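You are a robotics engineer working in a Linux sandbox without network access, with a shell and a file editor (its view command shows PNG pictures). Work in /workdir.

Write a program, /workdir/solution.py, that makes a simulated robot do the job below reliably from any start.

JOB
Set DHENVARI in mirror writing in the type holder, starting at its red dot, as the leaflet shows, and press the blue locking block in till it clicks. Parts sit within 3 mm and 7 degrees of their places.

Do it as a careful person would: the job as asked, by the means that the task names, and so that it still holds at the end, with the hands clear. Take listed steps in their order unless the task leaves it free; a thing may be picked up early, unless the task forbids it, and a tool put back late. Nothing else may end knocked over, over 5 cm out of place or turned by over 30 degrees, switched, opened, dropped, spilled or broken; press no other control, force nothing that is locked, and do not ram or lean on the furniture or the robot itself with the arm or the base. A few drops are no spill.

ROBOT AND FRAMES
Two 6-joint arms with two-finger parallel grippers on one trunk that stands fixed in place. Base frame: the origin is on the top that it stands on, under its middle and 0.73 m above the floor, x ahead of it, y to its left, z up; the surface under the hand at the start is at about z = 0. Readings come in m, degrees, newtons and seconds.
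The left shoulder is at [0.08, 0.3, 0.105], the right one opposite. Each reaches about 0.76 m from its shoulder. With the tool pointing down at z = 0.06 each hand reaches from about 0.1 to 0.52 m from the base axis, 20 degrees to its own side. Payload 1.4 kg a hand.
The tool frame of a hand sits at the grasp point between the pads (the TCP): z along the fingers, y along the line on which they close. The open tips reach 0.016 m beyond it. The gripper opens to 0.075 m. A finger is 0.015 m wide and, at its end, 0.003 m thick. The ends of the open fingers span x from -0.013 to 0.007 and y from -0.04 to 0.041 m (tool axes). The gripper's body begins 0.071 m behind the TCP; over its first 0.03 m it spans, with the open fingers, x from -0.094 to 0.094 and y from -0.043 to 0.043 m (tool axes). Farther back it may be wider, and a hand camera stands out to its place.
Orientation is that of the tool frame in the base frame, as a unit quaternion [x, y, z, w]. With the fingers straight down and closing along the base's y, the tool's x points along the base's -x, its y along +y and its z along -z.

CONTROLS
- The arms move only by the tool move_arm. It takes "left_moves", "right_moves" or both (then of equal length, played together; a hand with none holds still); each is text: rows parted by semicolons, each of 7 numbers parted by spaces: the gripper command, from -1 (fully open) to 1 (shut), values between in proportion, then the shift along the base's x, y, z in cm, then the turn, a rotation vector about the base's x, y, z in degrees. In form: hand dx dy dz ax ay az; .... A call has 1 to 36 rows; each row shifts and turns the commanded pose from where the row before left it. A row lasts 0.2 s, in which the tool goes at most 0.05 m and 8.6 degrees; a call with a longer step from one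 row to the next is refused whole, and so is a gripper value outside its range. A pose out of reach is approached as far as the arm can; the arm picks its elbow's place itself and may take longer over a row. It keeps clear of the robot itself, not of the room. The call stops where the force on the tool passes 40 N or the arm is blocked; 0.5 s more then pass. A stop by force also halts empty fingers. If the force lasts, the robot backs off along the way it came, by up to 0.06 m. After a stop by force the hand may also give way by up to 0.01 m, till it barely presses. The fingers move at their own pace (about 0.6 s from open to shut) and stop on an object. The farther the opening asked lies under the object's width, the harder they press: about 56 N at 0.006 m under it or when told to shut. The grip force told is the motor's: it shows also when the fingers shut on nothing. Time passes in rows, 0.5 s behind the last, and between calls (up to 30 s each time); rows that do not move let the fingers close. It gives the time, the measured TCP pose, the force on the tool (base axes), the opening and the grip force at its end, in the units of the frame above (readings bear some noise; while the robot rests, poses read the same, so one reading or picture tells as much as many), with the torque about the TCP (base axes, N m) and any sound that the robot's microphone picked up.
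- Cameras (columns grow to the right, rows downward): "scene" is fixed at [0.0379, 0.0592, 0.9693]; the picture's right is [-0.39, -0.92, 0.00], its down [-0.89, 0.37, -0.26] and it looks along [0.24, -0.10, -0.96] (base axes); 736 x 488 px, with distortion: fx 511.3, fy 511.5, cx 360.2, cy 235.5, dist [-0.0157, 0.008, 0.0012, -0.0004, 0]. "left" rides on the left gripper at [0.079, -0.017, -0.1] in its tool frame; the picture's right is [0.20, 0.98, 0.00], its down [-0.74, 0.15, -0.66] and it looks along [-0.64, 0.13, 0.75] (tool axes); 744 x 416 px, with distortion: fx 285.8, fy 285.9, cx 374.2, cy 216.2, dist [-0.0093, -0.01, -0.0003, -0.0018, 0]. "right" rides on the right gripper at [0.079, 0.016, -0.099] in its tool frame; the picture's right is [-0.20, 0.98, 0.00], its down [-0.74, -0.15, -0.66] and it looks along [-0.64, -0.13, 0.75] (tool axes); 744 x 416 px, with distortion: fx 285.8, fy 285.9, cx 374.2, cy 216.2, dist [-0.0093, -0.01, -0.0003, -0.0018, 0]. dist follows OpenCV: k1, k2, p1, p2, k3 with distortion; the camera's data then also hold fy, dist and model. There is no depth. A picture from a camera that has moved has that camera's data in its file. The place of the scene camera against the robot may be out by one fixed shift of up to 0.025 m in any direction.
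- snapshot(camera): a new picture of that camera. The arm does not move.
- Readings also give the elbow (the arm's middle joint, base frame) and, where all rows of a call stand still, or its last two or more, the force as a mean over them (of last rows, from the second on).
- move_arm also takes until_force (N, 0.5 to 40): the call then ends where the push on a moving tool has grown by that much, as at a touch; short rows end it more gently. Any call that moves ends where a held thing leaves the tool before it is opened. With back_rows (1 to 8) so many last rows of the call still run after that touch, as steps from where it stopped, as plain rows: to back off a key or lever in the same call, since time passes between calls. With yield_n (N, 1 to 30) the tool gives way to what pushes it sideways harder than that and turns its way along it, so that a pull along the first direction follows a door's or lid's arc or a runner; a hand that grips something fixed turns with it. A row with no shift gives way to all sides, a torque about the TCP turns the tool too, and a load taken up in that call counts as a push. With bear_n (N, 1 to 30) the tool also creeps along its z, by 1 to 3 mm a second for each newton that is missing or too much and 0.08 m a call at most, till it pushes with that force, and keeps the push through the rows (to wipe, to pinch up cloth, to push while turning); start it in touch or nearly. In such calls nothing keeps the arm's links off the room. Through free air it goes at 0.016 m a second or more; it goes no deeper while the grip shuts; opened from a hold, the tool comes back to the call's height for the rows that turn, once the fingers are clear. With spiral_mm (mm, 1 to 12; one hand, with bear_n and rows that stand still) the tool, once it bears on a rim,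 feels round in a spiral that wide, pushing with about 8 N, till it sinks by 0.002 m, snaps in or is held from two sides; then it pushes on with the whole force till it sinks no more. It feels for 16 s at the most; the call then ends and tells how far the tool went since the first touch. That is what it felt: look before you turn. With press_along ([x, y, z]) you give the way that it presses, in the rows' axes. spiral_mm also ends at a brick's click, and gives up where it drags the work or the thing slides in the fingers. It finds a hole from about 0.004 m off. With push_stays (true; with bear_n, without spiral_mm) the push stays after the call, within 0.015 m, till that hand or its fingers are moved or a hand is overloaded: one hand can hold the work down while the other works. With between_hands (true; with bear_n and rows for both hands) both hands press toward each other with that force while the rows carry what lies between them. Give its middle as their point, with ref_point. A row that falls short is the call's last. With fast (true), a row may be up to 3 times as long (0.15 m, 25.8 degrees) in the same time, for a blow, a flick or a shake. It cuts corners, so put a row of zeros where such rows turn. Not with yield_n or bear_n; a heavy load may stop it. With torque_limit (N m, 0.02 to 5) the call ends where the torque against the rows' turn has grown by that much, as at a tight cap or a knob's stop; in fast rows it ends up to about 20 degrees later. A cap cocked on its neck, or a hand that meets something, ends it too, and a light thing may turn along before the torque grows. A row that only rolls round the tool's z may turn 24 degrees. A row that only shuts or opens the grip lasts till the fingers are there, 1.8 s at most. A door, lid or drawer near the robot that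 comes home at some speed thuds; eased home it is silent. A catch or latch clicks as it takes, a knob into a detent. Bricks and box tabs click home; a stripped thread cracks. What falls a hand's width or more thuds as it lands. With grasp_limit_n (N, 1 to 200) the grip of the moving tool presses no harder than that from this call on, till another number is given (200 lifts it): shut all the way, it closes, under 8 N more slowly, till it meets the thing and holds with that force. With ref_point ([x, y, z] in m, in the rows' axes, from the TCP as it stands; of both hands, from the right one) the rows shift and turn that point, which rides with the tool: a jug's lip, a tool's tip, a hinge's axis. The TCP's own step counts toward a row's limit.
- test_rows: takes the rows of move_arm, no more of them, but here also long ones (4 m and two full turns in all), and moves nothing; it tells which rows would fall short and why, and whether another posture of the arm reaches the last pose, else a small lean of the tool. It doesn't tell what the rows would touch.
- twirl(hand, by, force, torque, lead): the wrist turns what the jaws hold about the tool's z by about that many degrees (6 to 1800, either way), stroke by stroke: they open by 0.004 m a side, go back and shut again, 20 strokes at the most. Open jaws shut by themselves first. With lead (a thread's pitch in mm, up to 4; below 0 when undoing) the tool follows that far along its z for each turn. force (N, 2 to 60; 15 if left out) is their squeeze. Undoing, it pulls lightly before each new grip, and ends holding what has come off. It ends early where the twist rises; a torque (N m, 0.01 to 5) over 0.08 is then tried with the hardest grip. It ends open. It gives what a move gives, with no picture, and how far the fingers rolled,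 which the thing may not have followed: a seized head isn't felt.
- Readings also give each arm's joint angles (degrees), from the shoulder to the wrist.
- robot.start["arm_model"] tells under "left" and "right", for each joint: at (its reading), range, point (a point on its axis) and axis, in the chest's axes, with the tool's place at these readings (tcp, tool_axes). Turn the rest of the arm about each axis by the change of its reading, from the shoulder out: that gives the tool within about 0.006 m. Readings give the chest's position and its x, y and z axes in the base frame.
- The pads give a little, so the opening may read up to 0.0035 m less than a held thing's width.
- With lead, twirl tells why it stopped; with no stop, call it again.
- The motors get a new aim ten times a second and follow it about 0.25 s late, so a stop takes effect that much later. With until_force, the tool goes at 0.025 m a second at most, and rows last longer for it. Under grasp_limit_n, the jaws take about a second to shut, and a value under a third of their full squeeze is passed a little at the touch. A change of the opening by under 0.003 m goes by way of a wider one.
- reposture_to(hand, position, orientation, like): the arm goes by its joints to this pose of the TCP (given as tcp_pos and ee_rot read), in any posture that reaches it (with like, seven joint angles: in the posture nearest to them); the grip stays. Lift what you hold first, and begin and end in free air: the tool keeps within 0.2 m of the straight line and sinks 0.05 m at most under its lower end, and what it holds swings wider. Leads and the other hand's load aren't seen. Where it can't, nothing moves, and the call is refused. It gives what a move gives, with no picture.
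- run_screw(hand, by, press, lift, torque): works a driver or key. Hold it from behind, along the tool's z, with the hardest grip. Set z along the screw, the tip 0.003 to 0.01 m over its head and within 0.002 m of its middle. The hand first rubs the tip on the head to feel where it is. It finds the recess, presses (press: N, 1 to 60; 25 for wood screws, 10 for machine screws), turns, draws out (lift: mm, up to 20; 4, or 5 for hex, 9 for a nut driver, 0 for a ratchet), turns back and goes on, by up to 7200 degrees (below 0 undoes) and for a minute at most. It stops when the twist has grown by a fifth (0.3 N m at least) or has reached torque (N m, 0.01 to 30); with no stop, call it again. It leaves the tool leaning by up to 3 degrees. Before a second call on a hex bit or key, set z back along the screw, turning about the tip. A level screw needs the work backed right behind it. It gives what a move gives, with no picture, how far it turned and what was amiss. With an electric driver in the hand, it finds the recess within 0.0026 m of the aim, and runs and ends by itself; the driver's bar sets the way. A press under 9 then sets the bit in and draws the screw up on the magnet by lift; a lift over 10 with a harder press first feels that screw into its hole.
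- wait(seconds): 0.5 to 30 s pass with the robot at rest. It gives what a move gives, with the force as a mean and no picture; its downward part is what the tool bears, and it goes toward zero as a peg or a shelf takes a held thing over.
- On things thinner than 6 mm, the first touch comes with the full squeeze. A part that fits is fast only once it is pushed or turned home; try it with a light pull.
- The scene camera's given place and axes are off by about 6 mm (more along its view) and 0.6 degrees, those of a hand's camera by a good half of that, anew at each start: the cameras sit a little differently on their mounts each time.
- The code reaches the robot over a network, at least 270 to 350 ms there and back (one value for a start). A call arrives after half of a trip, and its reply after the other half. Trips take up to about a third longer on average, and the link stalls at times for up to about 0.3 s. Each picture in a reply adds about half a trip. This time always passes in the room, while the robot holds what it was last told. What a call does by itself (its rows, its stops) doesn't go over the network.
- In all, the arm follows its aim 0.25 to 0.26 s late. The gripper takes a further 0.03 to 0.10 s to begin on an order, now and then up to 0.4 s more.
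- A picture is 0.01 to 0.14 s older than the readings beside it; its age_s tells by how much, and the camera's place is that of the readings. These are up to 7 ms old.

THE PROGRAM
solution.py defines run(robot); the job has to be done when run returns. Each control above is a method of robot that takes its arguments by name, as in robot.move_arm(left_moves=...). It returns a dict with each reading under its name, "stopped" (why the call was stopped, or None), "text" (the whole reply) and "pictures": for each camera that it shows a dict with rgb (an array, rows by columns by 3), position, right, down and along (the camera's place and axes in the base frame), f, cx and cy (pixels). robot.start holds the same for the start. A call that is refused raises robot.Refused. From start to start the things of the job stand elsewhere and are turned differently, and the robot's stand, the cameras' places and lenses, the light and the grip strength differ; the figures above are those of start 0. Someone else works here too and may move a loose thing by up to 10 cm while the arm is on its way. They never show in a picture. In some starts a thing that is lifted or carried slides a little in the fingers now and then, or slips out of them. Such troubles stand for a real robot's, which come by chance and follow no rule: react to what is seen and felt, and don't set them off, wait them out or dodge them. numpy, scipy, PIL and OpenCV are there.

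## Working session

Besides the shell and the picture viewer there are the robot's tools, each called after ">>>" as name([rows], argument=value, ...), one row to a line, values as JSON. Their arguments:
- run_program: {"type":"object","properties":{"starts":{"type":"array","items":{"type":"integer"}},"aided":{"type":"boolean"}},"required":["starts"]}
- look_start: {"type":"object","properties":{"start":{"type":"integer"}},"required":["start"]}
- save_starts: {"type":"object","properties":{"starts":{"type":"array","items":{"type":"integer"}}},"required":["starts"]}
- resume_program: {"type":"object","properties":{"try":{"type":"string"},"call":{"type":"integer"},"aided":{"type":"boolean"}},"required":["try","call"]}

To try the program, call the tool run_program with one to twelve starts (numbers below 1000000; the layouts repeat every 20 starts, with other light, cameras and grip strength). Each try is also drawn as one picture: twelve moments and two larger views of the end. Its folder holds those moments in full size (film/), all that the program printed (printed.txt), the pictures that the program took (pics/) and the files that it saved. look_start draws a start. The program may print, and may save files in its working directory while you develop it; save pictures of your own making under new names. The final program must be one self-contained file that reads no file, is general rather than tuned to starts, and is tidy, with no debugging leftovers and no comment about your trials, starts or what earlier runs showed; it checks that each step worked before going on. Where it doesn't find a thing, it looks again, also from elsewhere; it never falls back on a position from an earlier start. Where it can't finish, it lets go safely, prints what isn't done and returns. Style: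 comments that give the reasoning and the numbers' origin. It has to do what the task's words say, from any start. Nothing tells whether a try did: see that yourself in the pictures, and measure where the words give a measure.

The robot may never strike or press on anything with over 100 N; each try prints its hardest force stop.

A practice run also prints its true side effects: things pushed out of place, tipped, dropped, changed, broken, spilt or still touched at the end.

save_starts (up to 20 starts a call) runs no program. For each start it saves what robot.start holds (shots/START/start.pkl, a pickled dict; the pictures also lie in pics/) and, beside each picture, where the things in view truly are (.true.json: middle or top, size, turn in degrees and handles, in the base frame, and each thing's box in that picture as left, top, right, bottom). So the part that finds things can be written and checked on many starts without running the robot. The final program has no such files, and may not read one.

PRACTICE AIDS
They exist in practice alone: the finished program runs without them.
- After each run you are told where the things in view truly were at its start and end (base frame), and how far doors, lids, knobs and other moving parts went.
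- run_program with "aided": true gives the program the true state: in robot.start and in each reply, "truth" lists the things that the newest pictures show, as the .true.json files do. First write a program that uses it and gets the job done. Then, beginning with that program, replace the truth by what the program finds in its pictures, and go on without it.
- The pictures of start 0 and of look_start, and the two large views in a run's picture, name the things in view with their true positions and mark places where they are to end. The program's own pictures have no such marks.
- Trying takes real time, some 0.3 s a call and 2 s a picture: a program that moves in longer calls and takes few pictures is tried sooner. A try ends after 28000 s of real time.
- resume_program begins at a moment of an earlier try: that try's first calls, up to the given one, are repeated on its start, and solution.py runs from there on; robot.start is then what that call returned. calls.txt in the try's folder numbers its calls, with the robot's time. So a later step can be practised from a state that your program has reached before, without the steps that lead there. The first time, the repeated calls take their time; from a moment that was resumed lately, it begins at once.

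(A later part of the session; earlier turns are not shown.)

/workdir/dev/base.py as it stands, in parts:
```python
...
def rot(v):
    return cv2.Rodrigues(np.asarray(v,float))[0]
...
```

>>> run_program(starts=[0,11,18], aided=true)

```text
start 0: the program ran to its end; ended at 73 s after 61 calls; force stops 0; side effects: none; picture: runs/003_start0/film.png
truly, at the start (base frame, m): letter d slug middle [0.362, 0.147, 0.024], turned 37.0 degrees; letter h slug middle [0.418, 0.313, 0.024], turned 100.0 degrees; letter e slug middle [0.194, 0.063, 0.01], turned 145.0 degrees; letter n slug middle [0.349, -0.223, 0.024], turned -136.0 degrees; letter v slug middle [0.227, 0.14, 0.024], turned -51.0 degrees; letter a slug middle [0.425, 0.227, 0.024], turned -21.0 degrees; letter r slug middle [0.384, -0.281, 0.024], turned -158.0 degrees; letter i slug middle [0.199, -0.129, 0.012], turned -27.0 degrees; locking block middle [0.329, -0.153, 0.023], turned 34.0 degrees; letter o slug middle [0.368, -0.19, 0.024], turned -90.0 degrees; letter s slug middle [0.288, -0.145, 0.024], turned -96.0 degrees; blue t-shirt middle [0.605, -0.392, 0.044]; orange polishing cloth middle [0.566, 0.451, 0.021]; type kit board middle [0.343, 0.005, 0.018], turned -90.0 degrees; type holder middle [0.348, 0.005, 0.023], turned -90.0 degrees; leaflet middle [0.609, -0.046, 0.133], turned -84.0 degrees
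truly, at the end (base frame, m): letter d slug middle [0.362, 0.147, 0.024], turned 37.0 degrees; letter h slug middle [0.418, 0.313, 0.024], turned 100.0 degrees; letter e slug middle [0.194, 0.063, 0.01], turned 145.0 degrees; letter n slug middle [0.349, -0.223, 0.024], turned -136.0 degrees; letter v slug middle [0.227, 0.14, 0.024], turned -51.0 degrees; letter a slug middle [0.425, 0.227, 0.024], turned -21.0 degrees; letter r slug middle [0.384, -0.281, 0.024], turned -158.0 degrees; letter i slug middle [0.199, -0.129, 0.012], turned -27.0 degrees; locking block middle [0.329, -0.153, 0.023], turned 34.0 degrees; type holder middle [0.348, 0.005, 0.023], turned -90.0 degrees; type kit board middle [0.343, 0.005, 0.018], turned -90.0 degrees; letter o slug middle [0.368, -0.19, 0.024], turned -90.0 degrees; letter s slug middle [0.288, -0.145, 0.024], turned -96.0 degrees; blue t-shirt middle [0.605, -0.392, 0.044]; leaflet middle [0.609, -0.046, 0.133], turned -84.0 degrees; orange polishing cloth middle [0.566, 0.451, 0.021]
0 3.2 None [ 1.1842 -0.9716 -0.4157] [-0.6426  0.3782 -0.6046] [-0.619  -2.7835  3.6712] [-0.0854 -0.5249 -0.5049]
1 6.7 None [-0.6785  1.9285  0.8276] [ 0.3964 -0.5132  0.5028] [ 0.406  -0.0344 -1.8405] [-0.2448  0.8372 -0.2051]
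2 10.2 None [0.761  0.5731 1.0907] [0.316  0.726  0.1432] [-1.4637  1.4267  1.3173] [ 0.6344 -0.2095  0.6042]
3 13.9 None [0.3207 0.8317 1.6507] [-0.4108 -0.7168 -0.0675] [ 0.8741  0.8537 -2.9304] [-0.3494  0.7723  0.0654]
4 17.0 None [ 0.0654  1.4498 -0.3255] [-0.0934  0.0663  0.1144] [ 0.2233 -1.7794  0.7932] [ 0.6158 -0.037   0.3183]
5 19.6 None [-1.3266  2.0048 -2.5191] [-0.1754 -0.1475  0.8143] [-0.0071  1.5136  1.8325] [ 0.4728 -0.3438 -0.2653]
6 23.7 None [-3.2129 -0.4832 -0.1958] [ 0.4646  0.3591 -0.6335] [ 2.5014 -1.3156 -5.0006] [-0.894  -0.1656 -0.8132]
7 26.5 None [ 4.3232 -0.3643 -2.4991] [-0.4426 -0.201  -0.4183] [ 0.5019 -0.899  -2.1744] [-0.1436  0.6528 -0.2261]
8 29.8 None [-0.9646  1.1538 -4.6464] [ 0.3184  0.7022 -0.3989] [-1.7215  0.8245  1.1875] [ 0.3724 -0.3123 -0.2495]
9 33.7 None [ 2.7132 -0.425   1.5003] [-0.0192 -0.8259 -0.4242] [-1.1184  1.343   0.6927] [ 0.1775 -0.316   0.4815]
10 40.7 None [-4.0051  0.6097 -0.5335] [0.0509 0.6661 0.624 ] [ 0.0966 -1.0403 -0.6214] [-0.3178  0.6202  0.1978]
11 44.1 None [-0.806   1.0404  0.4657] [-0.5304  0.1778  0.0505] [-1.1161 -2.9641  0.3657] [-0.3084 -0.409   0.0601]
12 47.4 None [0.0765 0.3633 0.9706] [0.4802 0.0758 0.4582] [ 1.251   1.1491 -0.1642] [-0.0003  0.4862  0.4071]
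13 51.3 None [-1.0795  1.018   0.2371] [-0.6859  0.1536 -0.0529] [ 3.907   0.6706 -0.7953] [ 0.1524 -0.308  -0.3348]
14 53.9 None [ 0.8771  1.5682 -1.7835] [0.6327 0.2148 0.3893] [-2.8308 -0.6962 -0.1031] [-0.0486  0.2517 -0.1771]
15 57.7 None [-0.4375  0.7503 -3.1167] [ 0.6883  0.5501 -0.5899] [ 1.1244  0.4814 -0.7376] [-0.1094  0.5009 -0.3703]
16 60.8 None [ 2.8302 -2.596  -2.444 ] [-0.6386  0.2786  0.8169] [ 1.4     0.5416 -1.1112] [0.4275 0.7365 0.0822]
17 64.3 None [-0.8709 -1.2447 -0.6065] [-0.0352  0.5267 -0.4259] [ 4.4788 -0.559   1.5637] [-0.4901 -0.3181 -0.217 ]
18 68.0 None [-1.297   0.4393 -0.1069] [ 0.5811 -0.5277  0.2877] [-4.2313  1.1183 -0.1364] [-0.0183  0.3619  0.69  ]
19 71.5 None [-3.6049  0.5498  2.3433] [-0.1958  0.7432  0.5475] [-0.1654  1.6792  0.639 ] [-0.047  -0.3594  0.7055]
real 134.75826334953308

start 11: the program ran to its end; ended at 78 s after 61 calls; force stops 0; side effects: none; picture: runs/003_start11/film.png
truly, at the start (base frame, m): letter d slug middle [0.236, -0.016, 0.024], turned -5.0 degrees; letter h slug middle [0.441, 0.293, 0.024], turned 2.0 degrees; letter e slug middle [0.22, 0.158, 0.024], turned -174.0 degrees; letter n slug middle [0.4, -0.254, 0.024], turned 160.0 degrees; letter v slug middle [0.224, -0.151, 0.024], turned -150.0 degrees; letter a slug middle [0.316, 0.313, 0.024], turned -152.0 degrees; letter r slug middle [0.443, -0.162, 0.024], turned 161.0 degrees; letter i slug middle [0.189, 0.096, 0.012], turned -95.0 degrees; locking block middle [0.243, -0.25, 0.023], turned -66.0 degrees; letter o slug middle [0.368, -0.19, 0.024], turned -90.0 degrees; letter s slug middle [0.288, -0.145, 0.024], turned -96.0 degrees; blue t-shirt middle [0.605, -0.392, 0.044]; orange polishing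 cloth middle [0.566, 0.451, 0.021]; leaflet middle [0.614, 0.09, 0.133], turned -85.0 degrees; type kit board middle [0.343, 0.005, 0.018], turned -90.0 degrees; type holder middle [0.348, 0.005, 0.023], turned -90.0 degrees
truly, at the end (base frame, m): letter d slug middle [0.236, -0.016, 0.024], turned -5.0 degrees; letter h slug middle [0.441, 0.293, 0.024], turned 2.0 degrees; letter e slug middle [0.22, 0.158, 0.024], turned -174.0 degrees; letter n slug middle [0.4, -0.254, 0.024], turned 160.0 degrees; letter v slug middle [0.224, -0.151, 0.024], turned -150.0 degrees; letter a slug middle [0.316, 0.313, 0.024], turned -152.0 degrees; letter r slug middle [0.443, -0.162, 0.024], turned 161.0 degrees; letter i slug middle [0.189, 0.096, 0.012], turned -95.0 degrees; locking block middle [0.243, -0.25, 0.023], turned -66.0 degrees; type holder middle [0.348, 0.005, 0.023], turned -90.0 degrees; type kit board middle [0.343, 0.005, 0.018], turned -90.0 degrees; letter o slug middle [0.368, -0.19, 0.024], turned -90.0 degrees; letter s slug middle [0.288, -0.145, 0.024], turned -96.0 degrees; blue t-shirt middle [0.605, -0.392, 0.044]; leaflet middle [0.614, 0.09, 0.133], turned -85.0 degrees; orange polishing cloth middle [0.566, 0.451, 0.021]
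0 3.2 None [ 0.4842 -2.5716  1.3843] [-0.4768  0.2256 -0.8522] [ 0.381  -0.7835  0.9712] [ 0.0883 -0.3224 -0.2884]
1 7.0 None [-1.5785  2.9285  2.7276] [ 0.2971 -0.3847  0.9717] [ 0.206   0.7656 -2.4404] [-0.4724  0.8651  0.1361]
2 10.7 None [-0.739   1.5731  1.5907] [0.6011 0.5378 0.1744] [-2.0637  2.4267  1.6173] [ 0.6463 -0.0479  0.4426]
3 14.7 None [-0.8793 -1.3683  2.2507] [-0.3042 -0.5948 -0.2962] [ 1.5741 -0.6463 -2.5304] [-0.5698  0.4858  0.0205]
4 18.0 None [0.1654 0.2498 1.4745] [-0.214   0.2924  0.2741] [ 0.9233 -1.9794  1.5932] [ 0.1584 -0.2013  0.0623]
5 20.7 None [-2.0266  0.5048 -0.9191] [-0.1614  0.014   0.6528] [ 2.0929 -2.1864  3.3325] [ 0.2726 -0.5039 -0.1131]
6 25.1 None [-4.3129 -0.3832  0.4042] [ 0.4105  0.5089 -0.6617] [ 2.9014  0.2844 -4.1006] [-0.5825  0.0149 -0.6469]
7 27.9 None [ 2.8232 -0.6643  0.1009] [-0.5095 -0.0534 -0.7802] [ 0.6019  1.801  -2.3744] [-0.0741  0.2454 -0.2261]
8 31.5 None [-0.8646 -0.1462 -3.7464] [ 0.114   0.6115 -0.6575] [-2.9215 -1.3755  2.3875] [ 0.2608 -0.2862 -0.0001]
9 35.8 None [2.3132 0.375  1.5003] [ 0.0466 -0.7323 -0.5839] [-1.1184  0.843   1.7927] [ 0.1559 -0.2034  0.4815]
10 43.0 None [-3.2051  2.0097 -0.6335] [-0.0425  0.7322  0.7835] [2.3966 2.0597 2.8786] [-0.2153  0.3839  0.0874]
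11 46.6 None [0.194  0.0404 1.0657] [-0.7182 -0.0788 -0.0806] [-2.9161 -2.2641  0.1657] [-0.0624 -0.338   0.2855]
12 50.3 None [ 0.7765 -0.1367  0.7706] [0.7079 0.1937 0.2982] [ 3.351  -0.4509 -0.6642] [-0.2431 -0.0812  0.5692]
13 54.5 None [-2.3795  0.318  -0.3629] [-0.5832  0.3565 -0.0403] [ 4.207  -0.0294  0.0047] [ 0.1005 -0.4616 -0.4376]
14 57.5 None [ 0.7771  0.8682 -1.6835] [0.5585 0.1273 0.7121] [-2.4308  1.1038 -0.1031] [-0.0698  0.091  -0.1771]
15 61.5 None [-0.7375  0.2503 -2.7167] [ 0.4808  0.4542 -0.7017] [ 1.3244 -0.2186 -1.4376] [-0.0029  0.734  -0.5314]
16 65.0 None [ 1.7302 -2.096  -1.444 ] [-0.4443  0.1117  0.8169] [0.9    0.7416 0.4888] [ 0.5254  0.274  -0.1349]
17 68.8 None [-2.5709 -1.5447 -1.1065] [-0.2049  0.3964 -0.7847] [ 3.9788 -1.059   1.0637] [-0.0919 -0.8903  0.1071]
18 72.8 None [-0.897   0.0393  0.8931] [ 0.2569 -0.4992 -0.1233] [-4.1313  2.5183 -0.5364] [0.0431 0.5829 0.8006]
19 76.5 None [-0.9049  0.4498 -0.0567] [-0.3784  0.4304  0.7721] [-1.8654  1.9792 -0.461 ] [-0.2    -0.4121  0.7549]
real 131.8077952861786

start 18: the program ran to its end; ended at 72 s after 61 calls; force stops 0; side effects: none; picture: runs/003_start18/film.png
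truly, at the start (base frame, m): letter d slug middle [0.217, 0.162, 0.024], turned -42.0 degrees; letter h slug middle [0.337, 0.376, 0.024], turned -179.0 degrees; letter e slug middle [0.394, 0.362, 0.024], turned -171.0 degrees; letter n slug middle [0.22, -0.022, 0.024], turned 1.0 degrees; letter v slug middle [0.224, -0.128, 0.024], turned 61.0 degrees; letter a slug middle [0.337, 0.208, 0.024], turned 141.0 degrees; letter r slug middle [0.431, -0.251, 0.024], turned 12.0 degrees; letter i slug middle [0.258, 0.271, 0.024], turned 156.0 degrees; locking block middle [0.243, -0.191, 0.023], turned 177.0 degrees; letter o slug middle [0.368, -0.14, 0.024], turned -90.0 degrees; blue t-shirt middle [0.605, -0.342, 0.044]; letter s slug middle [0.288, -0.095, 0.024], turned -96.0 degrees; type kit board middle [0.343, 0.055, 0.018], turned -90.0 degrees; type holder middle [0.348, 0.055, 0.023], turned -90.0 degrees; orange polishing cloth middle [0.566, 0.501, 0.021]; leaflet middle [0.622, 0.1, 0.133], turned -87.0 degrees
truly, at the end (base frame, m): letter d slug middle [0.217, 0.162, 0.024], turned -42.0 degrees; letter e slug middle [0.394, 0.362, 0.024], turned -171.0 degrees; letter n slug middle [0.22, -0.022, 0.024], turned 1.0 degrees; letter v slug middle [0.224, -0.128, 0.024], turned 61.0 degrees; letter a slug middle [0.337, 0.208, 0.024], turned 141.0 degrees; letter r slug middle [0.431, -0.251, 0.024], turned 12.0 degrees; locking block middle [0.243, -0.191, 0.023], turned 177.0 degrees; type holder middle [0.348, 0.055, 0.023], turned -90.0 degrees; type kit board middle [0.343, 0.055, 0.018], turned -90.0 degrees; letter s slug middle [0.288, -0.095, 0.024], turned -96.0 degrees; letter o slug middle [0.368, -0.14, 0.024], turned -90.0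 degrees; blue t-shirt middle [0.605, -0.342, 0.044]; leaflet middle [0.622, 0.1, 0.133], turned -87.0 degrees
0 3.2 None [-0.1158 -2.9716  0.5843] [-0.5608  0.303  -0.769 ] [ 0.581  -0.7835  2.0712] [-0.0854 -0.5249 -0.5049]
1 6.8 None [-0.7785  2.5285  1.7276] [ 0.1689 -0.4837  0.7443] [ 0.306   1.4656 -1.9404] [-0.3723  0.7375  0.0223]
2 10.0 None [1.061  2.3731 0.8907] [0.3788 0.8211 0.1363] [-0.8637  1.7267  1.2173] [ 0.4728 -0.1975  0.6042]
3 13.8 None [-1.9793  0.5317  3.6507] [-0.2965 -0.7091 -0.2962] [-0.4259  0.6537 -1.8304] [-0.4262  0.5543  0.1693]
4 16.9 None [-2.3346 -1.0502  3.4745] [-0.241   0.452   0.0209] [-0.1767 -1.2794 -0.2068] [ 0.4695 -0.348   0.4221]
5 19.4 None [-3.7266  0.3048  0.6809] [-0.0597  0.2491  0.6528] [-3.5071  0.1136  0.0325] [ 0.1124 -0.304  -0.6254]
6 23.4 None [-5.3129  0.1168  1.0042] [ 0.3729  0.379  -0.8028] [ 2.5014 -1.4156 -3.7006] [-0.9061 -0.004  -0.8078]
7 25.9 None [2.7232 1.1357 1.2009] [-0.3218  0.1208 -0.7802] [-0.1981  2.701  -4.4744] [-0.3933  0.4164 -0.3046]
8 29.3 None [-1.6646 -0.0462 -4.0464] [ 0.1821  0.7542 -0.768 ] [-1.4215  0.0245  3.0875] [ 0.1754 -0.1485 -0.1377]
9 33.2 None [2.5132 0.275  1.4003] [ 0.1685 -0.9575 -0.9969] [-2.0184  1.743   0.3927] [ 0.3116 -0.4067  0.7063]
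10 40.1 None [-4.1051  2.3097 -0.7335] [0.277  0.7871 0.8775] [-0.3034  3.0597  2.5786] [-0.3241  0.2732 -0.3805]
11 43.4 None [-0.106   3.4404  2.8657] [-0.7264  0.0434 -0.2082] [-0.8161  0.3359  0.1657] [-0.2166 -0.5425  0.1728]
12 46.7 None [-0.3235  0.1633 -0.7294] [0.7919 0.6991 0.0454] [ 0.751  -0.2509 -0.7642] [-0.0813  0.4051  0.5692]
13 50.6 None [ 0.0205 -0.082   0.9371] [-0.8561  0.3827 -0.276 ] [ 3.507  -0.2294  1.2047] [ 0.2541 -0.5135 -0.6938]
14 53.0 None [ 1.4771 -0.9318 -1.9835] [0.6193 0.3762 0.5507] [-5.8308  1.2038  0.9969] [ 0.0909  0.0697 -0.0861]
15 56.7 None [-1.4375  0.0503 -3.0167] [ 0.3754  0.4098 -0.7048] [ 0.2244 -0.9186 -1.1376] [-0.0202  0.5727 -0.6925]
16 59.9 None [ 3.2302 -3.696   2.356 ] [-0.5554  0.1396  0.8169] [ 0.8    -0.7584 -0.4112] [0.489  0.4214 0.4407]
17 63.5 None [-2.3709 -2.2447  0.3935] [-0.0802  0.6261 -0.8402] [2.5788 0.241  1.0637] [-0.332  -0.6442 -0.3791]
18 67.3 None [-1.197  -0.8607  0.6931] [ 0.2213 -0.8214 -0.1176] [-1.8313  0.8183 -1.7364] [-0.0981  0.5032  0.8006]
19 70.8 None [-3.5049  1.9498  2.4433] [-0.2192  0.6312  0.6598] [-1.4654  3.7792  0.139 ] [-0.2032 -0.1562  0.7055]
real 130.82074999809265
```

```bash
cd /workdir; ls -la --time-style=full-iso runs/*/log.pkl
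```

```text
-rw-r--r-- 1 agent agent    39062 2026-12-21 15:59:49.085497194 +0000 runs/002_start0/log.pkl
-rw-r--r-- 1 agent agent 40304158 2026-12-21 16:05:00.083155846 +0000 runs/003_start0/log.pkl
-rw-r--r-- 1 agent agent 40304146 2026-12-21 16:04:55.827155699 +0000 runs/003_start11/log.pkl
-rw-r--r-- 1 agent agent 40302836 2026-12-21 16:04:55.227155678 +0000 runs/003_start18/log.pkl
```

```bash
cd /workdir; cat > dev/mont.py <<'EOF'
import cv2,numpy as np,sys
def mont(ims,cols,out,scale=1):
    ims=[cv2.resize(i,None,fx=scale,fy=scale,interpolation=cv2.INTER_AREA if scale<1 else cv2.INTER_CUBIC) for i in ims]
    h=max(i.shape[0] for i in ims);w=max(i.shape[1] for i in ims)
    rows=(len(ims)+cols-1)//cols
    M=np.zeros((rows*h,cols*w,3),np.uint8)
    for k,i in enumerate(ims):
        if i.ndim==2: i=cv2.cvtColor(i,cv2.COLOR_GRAY2BGR)
        M[k//cols*h:k//cols*h+i.shape[0],k%cols*w:k%cols*w+i.shape[1]]=i
    cv2.imwrite(out,M)
if __name__=='__main__':
    ims=[]
    for f in sys.argv[3:]:
        i=cv2.imread(f); cv2.putText(i,f.split('/')[-1][:-4],(4,18),0,0.6,(0,255,255),2); ims.append(i)
    mont(ims,int(sys.argv[1]),'v/a.png',float(sys.argv[2]))
EOF
python dev/mont.py 2 1 runs/003_start0/pics/{003,006,012,018}_right.png runs/003_start11/pics/{009,015}_right.png; python -c "
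import pickle
st,L=pickle.load(open('runs/003_start0/log.pkl','rb'))
print(L[2][2]['truth'][:3], L[2][2]['taken'])"; df -h /workdir
```

```text
[{'name': 'letter d slug', 'centre': [0.362, 0.147, 0.024], 'size': [0.015, 0.02, 0.024], 'yaw': 37.0, 'tilt': 0, 'foot_top_z': [0.012, 0.036]}, {'name': 'letter h slug', 'centre': [0.418, 0.313, 0.024], 'size': [0.015, 0.02, 0.024], 'yaw': 100.0, 'tilt': 0, 'foot_top_z': [0.012, 0.036]}, {'name': 'letter e slug', 'centre': [0.194, 0.063, 0.01], 'size': [0.013, 0.02, 0.024], 'yaw': 145.0, 'tilt': 90, 'foot_top_z': [0.0, 0.02]}] 
Filesystem      Size  Used Avail Use% Mounted on
/dev/vda        252G  1.6G   80G   2% /[ WARN:0@0.046] global loadsave.cpp:275 findDecoder imread_('runs/003_start0/pics/006_right.png'): can't open/read file: check file path/integrity
[ WARN:0@0.046] global loadsave.cpp:275 findDecoder imread_('runs/003_start0/pics/012_right.png'): can't open/read file: check file path/integrity
[ WARN:0@0.047] global loadsave.cpp:275 findDecoder imread_('runs/003_start0/pics/018_right.png'): can't open/read file: check file path/integrity
[ WARN:0@0.047] global loadsave.cpp:275 findDecoder imread_('runs/003_start11/pics/009_right.png'): can't open/read file: check file path/integrity
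[ WARN:0@0.047] global loadsave.cpp:275 findDecoder imread_('runs/003_start11/pics/015_right.png'): can't open/read file: check file path/integrity
Traceback (most recent call last):
  File "/workdir/dev/mont.py", line 15, in <module>
    mont(ims,int(sys.argv[1]),'v/a.png',float(sys.argv[2]))
    ~~~~^^^^^^^^^^^^^^^^^^^^^^^^^^^^^^^^^^^^^^^^^^^^^^^^^^^
  File "/workdir/dev/mont.py", line 3, in mont
    ims=[cv2.resize(i,None,fx=scale,fy=scale,interpolation=cv2.INTER_AREA if scale<1 else cv2.INTER_CUBIC) for i in ims]
         ~~~~~~~~~~^^^^^^^^^^^^^^^^^^^^^^^^^^^^^^^^^^^^^^^^^^^^^^^^^^^^^^^^^^^^^^^^^^^^^^^^^^^^^^^^^^^^^^^
cv2.error: OpenCV(4.12.0) /io/opencv/modules/imgproc/src/resize.cpp:4208: error: (-215:Assertion failed) !ssize.empty() in function 'resize'
```

View /workdir/v/a.png

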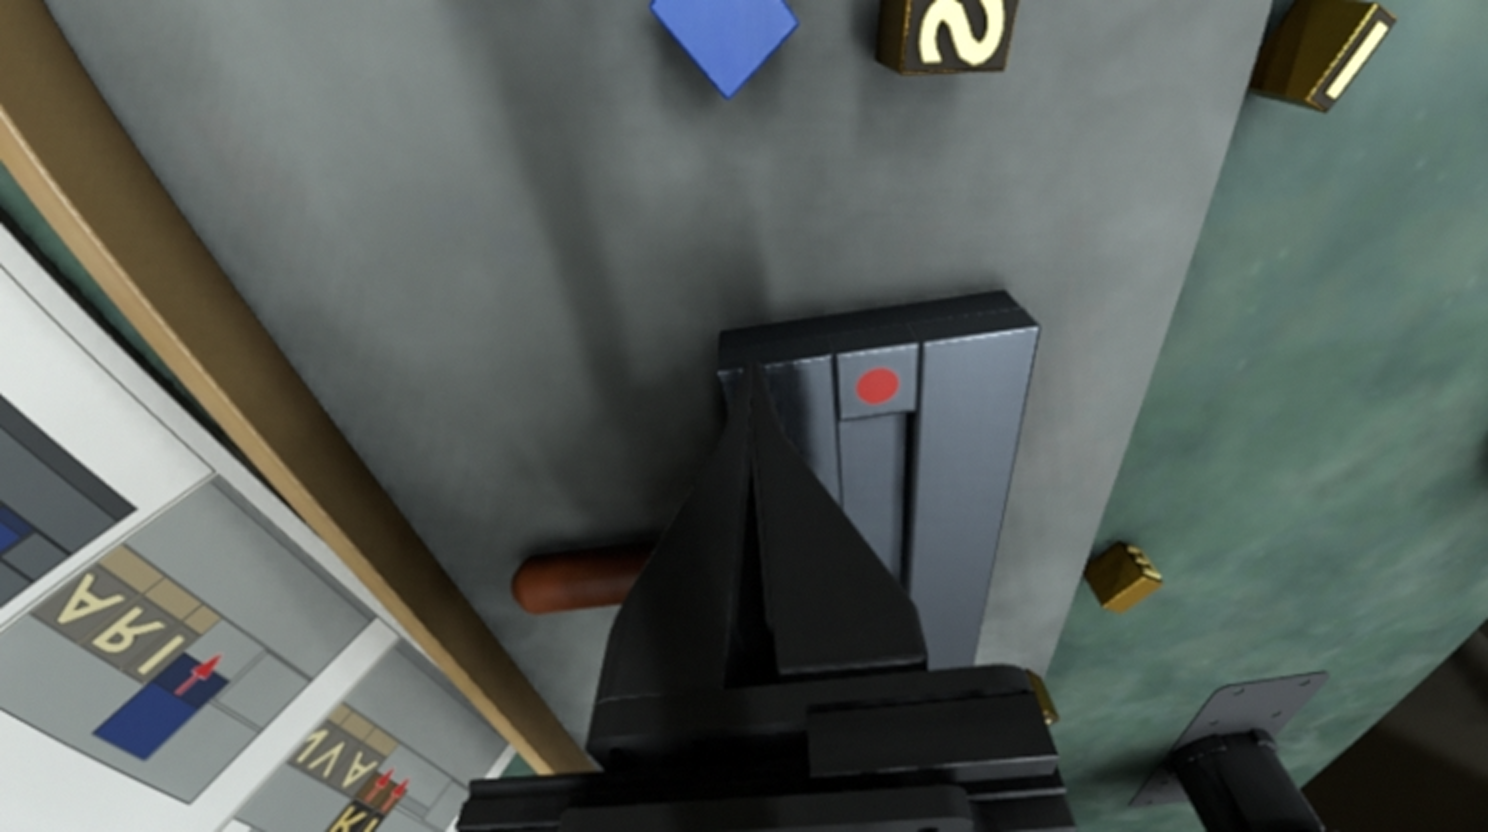

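```bash
cd /workdir; ls runs/003_start0/pics | tr '\n' ' '; cat > dev/ld.py <<'EOF'
import pickle,sys,numpy as np,cv2
sys.path.insert(0,'/workdir/dev')
from mont import mont
from base import *
def load(d):
    st,L=pickle.load(open(f'/workdir/runs/{d}/log.pkl','rb'))
    S=[dict(cam=e[1],pic=e[2]['pictures'][e[1]],truth=e[2].get('truth'),rd=e[3]) for e in L if e[0]=='snap']
    return st,L,S
def bgr(p): return np.ascontiguousarray(p['rgb'][:,:,::-1])
EOF
python -c "
import sys; sys.path.insert(0,'dev')
from ld import *
ims=[]
for d,ix in(('003_start0',(1,3,9,13)),('003_start11',(5,15)),('003_start18',(22,26))):
    st,L,S=load(d); ims+=[bgr(S[i]['pic']) for i in ix]
mont(ims,2,'v/a.png')
"
```

```text
000_left.json 000_left.png 000_right.json 000_right.png 000_scene.json 000_scene.png 002_left.json 002_left.png 003_right.json 003_right.png 006_left.json 006_left.png 007_right.json 007_right.png 009_left.json 009_left.png 010_right.json 010_right.png 013_left.json 013_left.png 014_right.json 014_right.png 016_left.json 016_left.png 017_right.json 017_right.png 020_left.json 020_left.png 021_right.json 021_right.png 023_left.json 023_left.png 024_right.json 024_right.png 027_left.json 027_left.png 028_right.json 028_right.png 030_left.json 030_left.png 031_right.json 031_right.png 034_left.json 034_left.png 035_right.json 035_right.png 039_left.json 039_left.png 040_right.json 040_right.png 042_left.json 042_left.png 043_right.json 043_right.png 046_left.json 046_left.png 047_right.json 047_right.png 049_left.json 049_left.png 050_right.json 050_right.png 053_left.json 053_left.png 054_right.json 054_right.png 056_left.json 056_left.png 057_right.json 057_right.png 060_left.json 060_left.png 061_right.json 061_right.png 063_left.json 063_left.png 064_right.json 064_right.png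 067_left.json 067_left.png 068_right.json 068_right.png 070_left.json 070_left.png 071_right.json 071_right.png 
```

View /workdir/v/a.png

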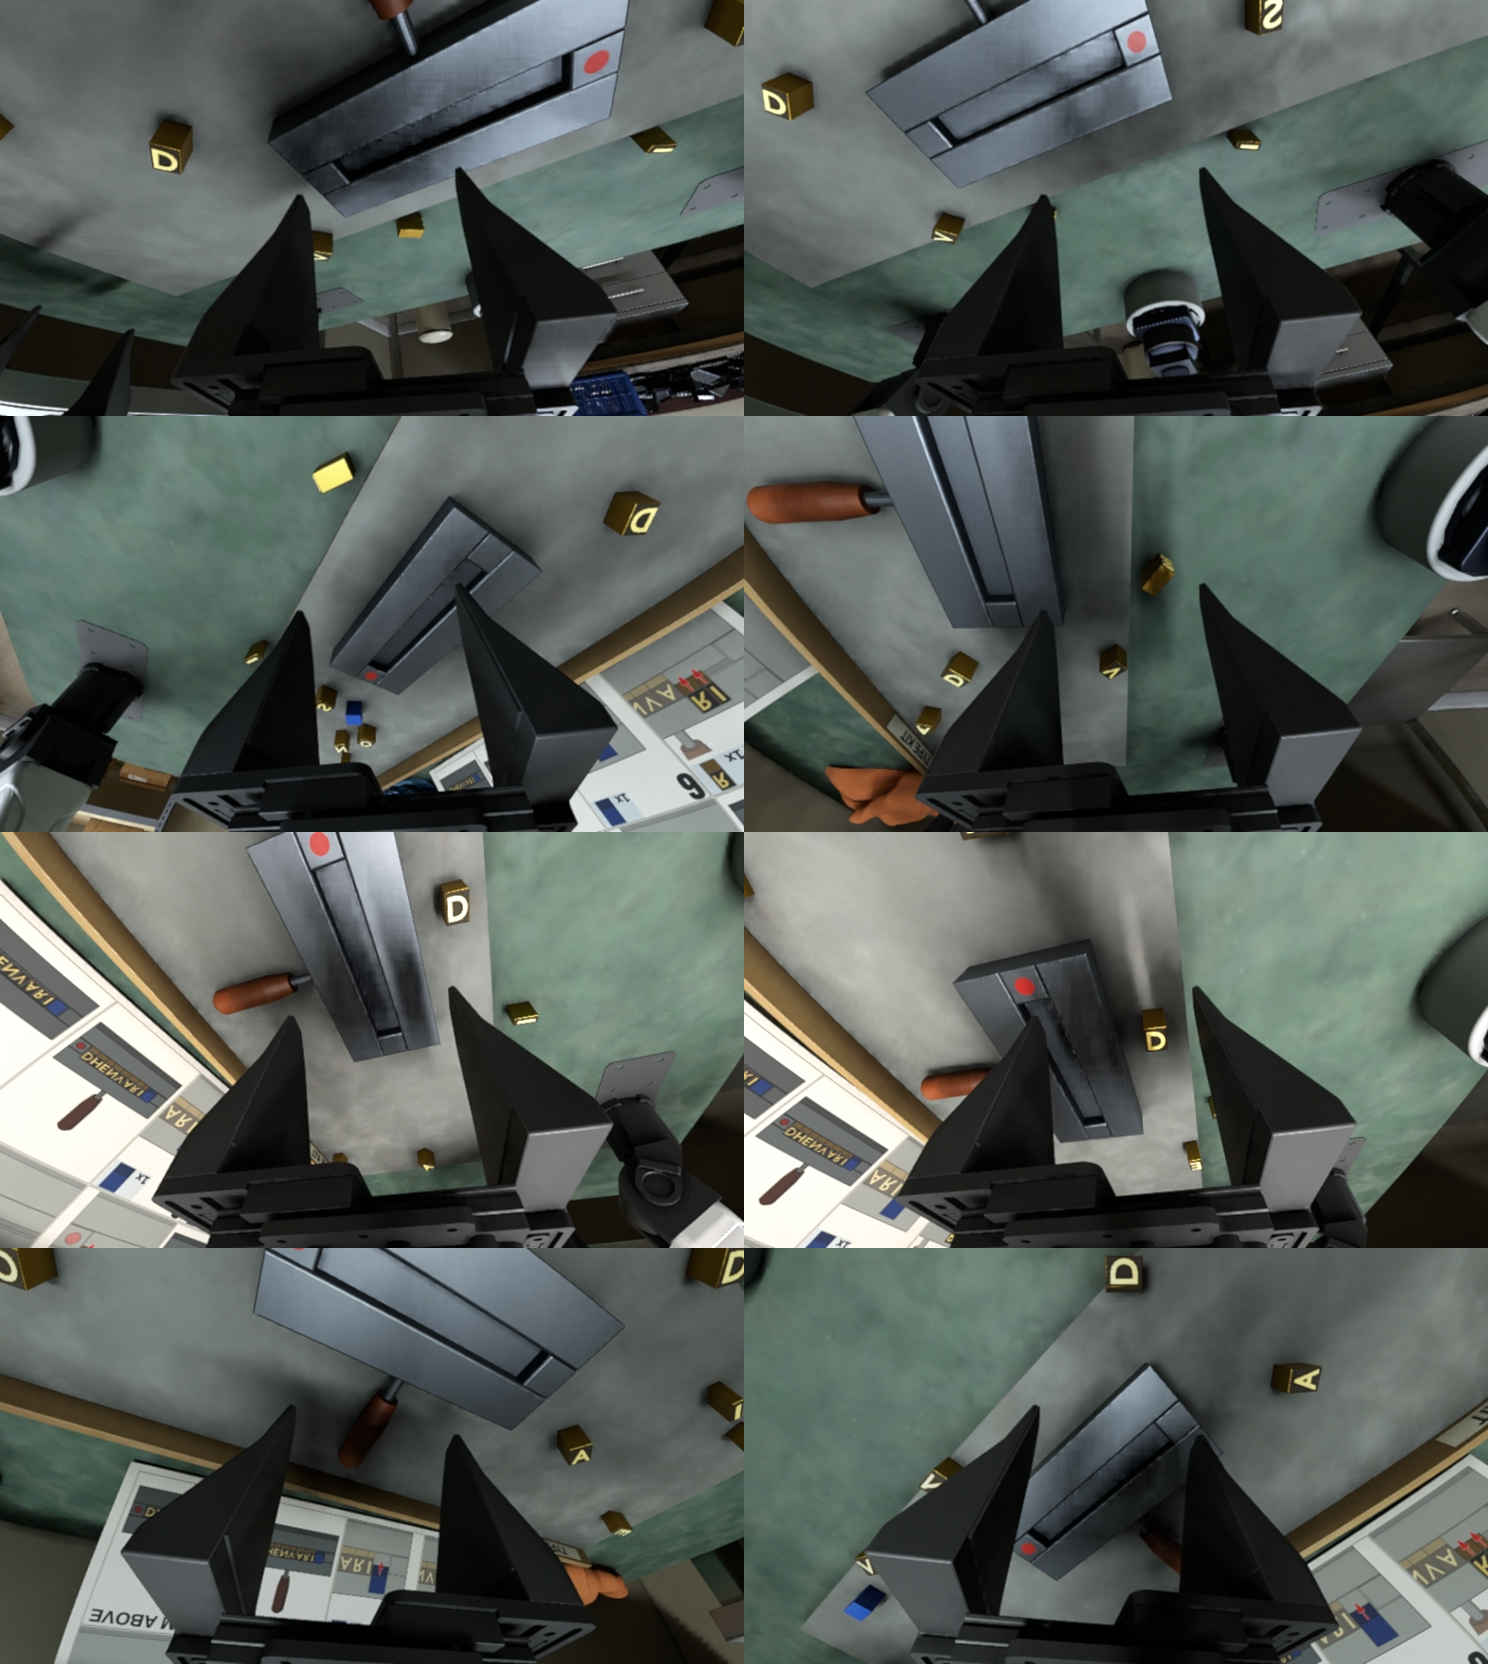

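```bash
cd /workdir; cat > dev/geo.py <<'EOF'
from ld import *
class Cam:
    def __init__(s,p):
        s.R=Rot.from_matrix(np.array([p['right'],p['down'],p['along']]).T).as_matrix(); s.t=np.array(p['position'],float)
        s.f=np.array([p['f'],p['fy']]);s.c=np.array([p['cx'],p['cy']]);s.d=np.array(p['dist'],float)
    def moved(s,x,piv=None):
        import copy; c=copy.copy(s); piv=s.t if piv is None else piv
        D=rot(x[3:]); c.R=D@s.R; c.t=D@(s.t-piv)+piv+x[:3]; return c
    def proj(s,P):
        X=(np.asarray(P)-s.t)@s.R
        z=np.maximum(X[...,2],1e-3);x=X[...,0]/z;y=X[...,1]/z
        r=np.minimum(x*x+y*y,2.6);k1,k2,p1,p2,_=s.d;k=1+k1*r+k2*r*r
        return np.stack([x*k+2*p1*x*y+p2*(r+2*x*x),y*k+p1*(r+2*y*y)+2*p2*x*y],-1)*s.f+s.c
    def ray(s,uv):
        uv=np.asarray(uv,float);K=np.array([[s.f[0],0,s.c[0]],[0,s.f[1],s.c[1]],[0,0,1]])
        n=cv2.undistortPoints(uv.reshape(-1,1,2),K,s.d).reshape(uv.shape)
        return np.concatenate([n,np.ones(uv.shape[:-1]+(1,))],-1)@s.R.T
    def plane(s,uv,z):
        r=s.ray(uv);return s.t+r*((z-s.t[2])/r[...,2:])
def line(im,c,a,b,col=(0,255,255),k=1):
    P=np.linspace(a,b,60);ok=((P-c.t)@c.R)[:,2]>0.03
    uv=(c.proj(P[ok])+0.5)*k-0.5
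    if len(uv)>1: cv2.polylines(im,[np.round(uv*16).astype(np.int32)],False,col,1,cv2.LINE_AA,4)
def rect(im,c,x0,x1,y0,y1,z,col=(0,255,255),k=1):
    p=[(x0,y0,z),(x1,y0,z),(x1,y1,z),(x0,y1,z)]
    for i in range(4): line(im,c,p[i],p[(i+1)%4],col,k)
EOF
python -c "
import sys; sys.path.insert(0,'dev')
from geo import *
ims=[]
for d,ix in(('003_start0',(3,13)),('003_start11',(5,15)),('003_start18',(22,26))):
    st,L,S=load(d)
    for i in ix:
        im=bgr(S[i]['pic']);c=Cam(S[i]['pic']);T={t['name']:t for t in S[i]['truth']}
        y=T['type holder']['centre'][1]
        rect(im,c,.263,.333,y-.0865,y+.0865,.034); rect(im,c,.213,.473,y-.36,y+.36,.012)
        for t in T.values():
            if 'slug' in t['name']: cv2.circle(im,tuple(c.proj(np.array(t['centre'])+[0,0,.012]).astype(int).tolist()),3,(0,0,255),-1)
        ims.append(im)
mont(ims,2,'v/a.png')
"
```

```text
(no output)
```

View /workdir/v/a.png

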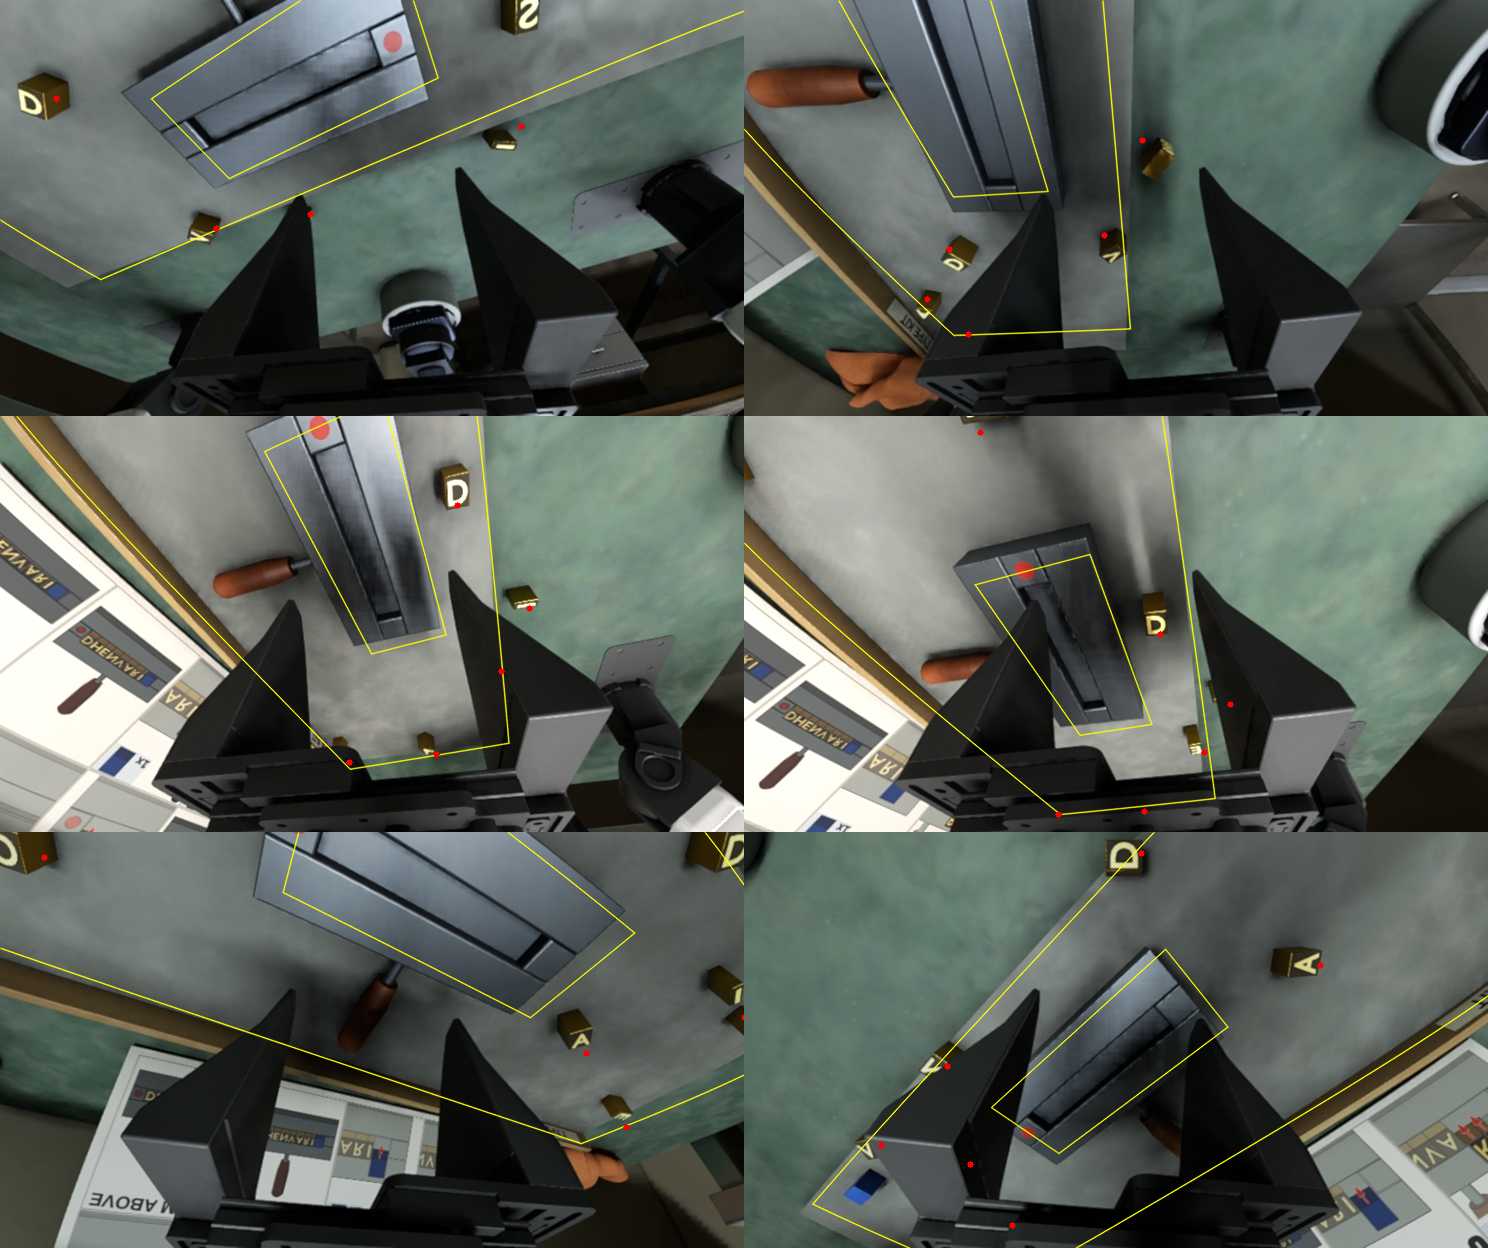

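```bash
cd /workdir; python -c "
import sys; sys.path.insert(0,'dev')
from geo import *
out=[]
for d in('003_start0','003_start11','003_start18'):
    st,L,S=load(d); best={}
    for s in S:
        c=Cam(s['pic'])
        for t in s['truth']:
            if 'slug' in t['name'] or 'block' in t['name']:
                P=np.array(t['centre']);uv=c.proj(P);r=np.linalg.norm(P-c.t)
                if (P-c.t)@c.R[:,2]>0.03 and 50<uv[0]<690 and 40<uv[1]<170 and r<best.get(t['name'],[9])[0]: best[t['name']]=(r,cv2.getRectSubPix(bgr(s['pic']),(100,100),tuple(uv)))
    out+=[best[k][1] if k in best else np.zeros((100,100,3),np.uint8) for k in ['letter %s slug'%a for a in 'dhenvarios']+['locking block']]+[np.zeros((100,100,3),np.uint8)]
mont(out,6,'v/a.png',2.6)
"
```

```text
(no output)
```

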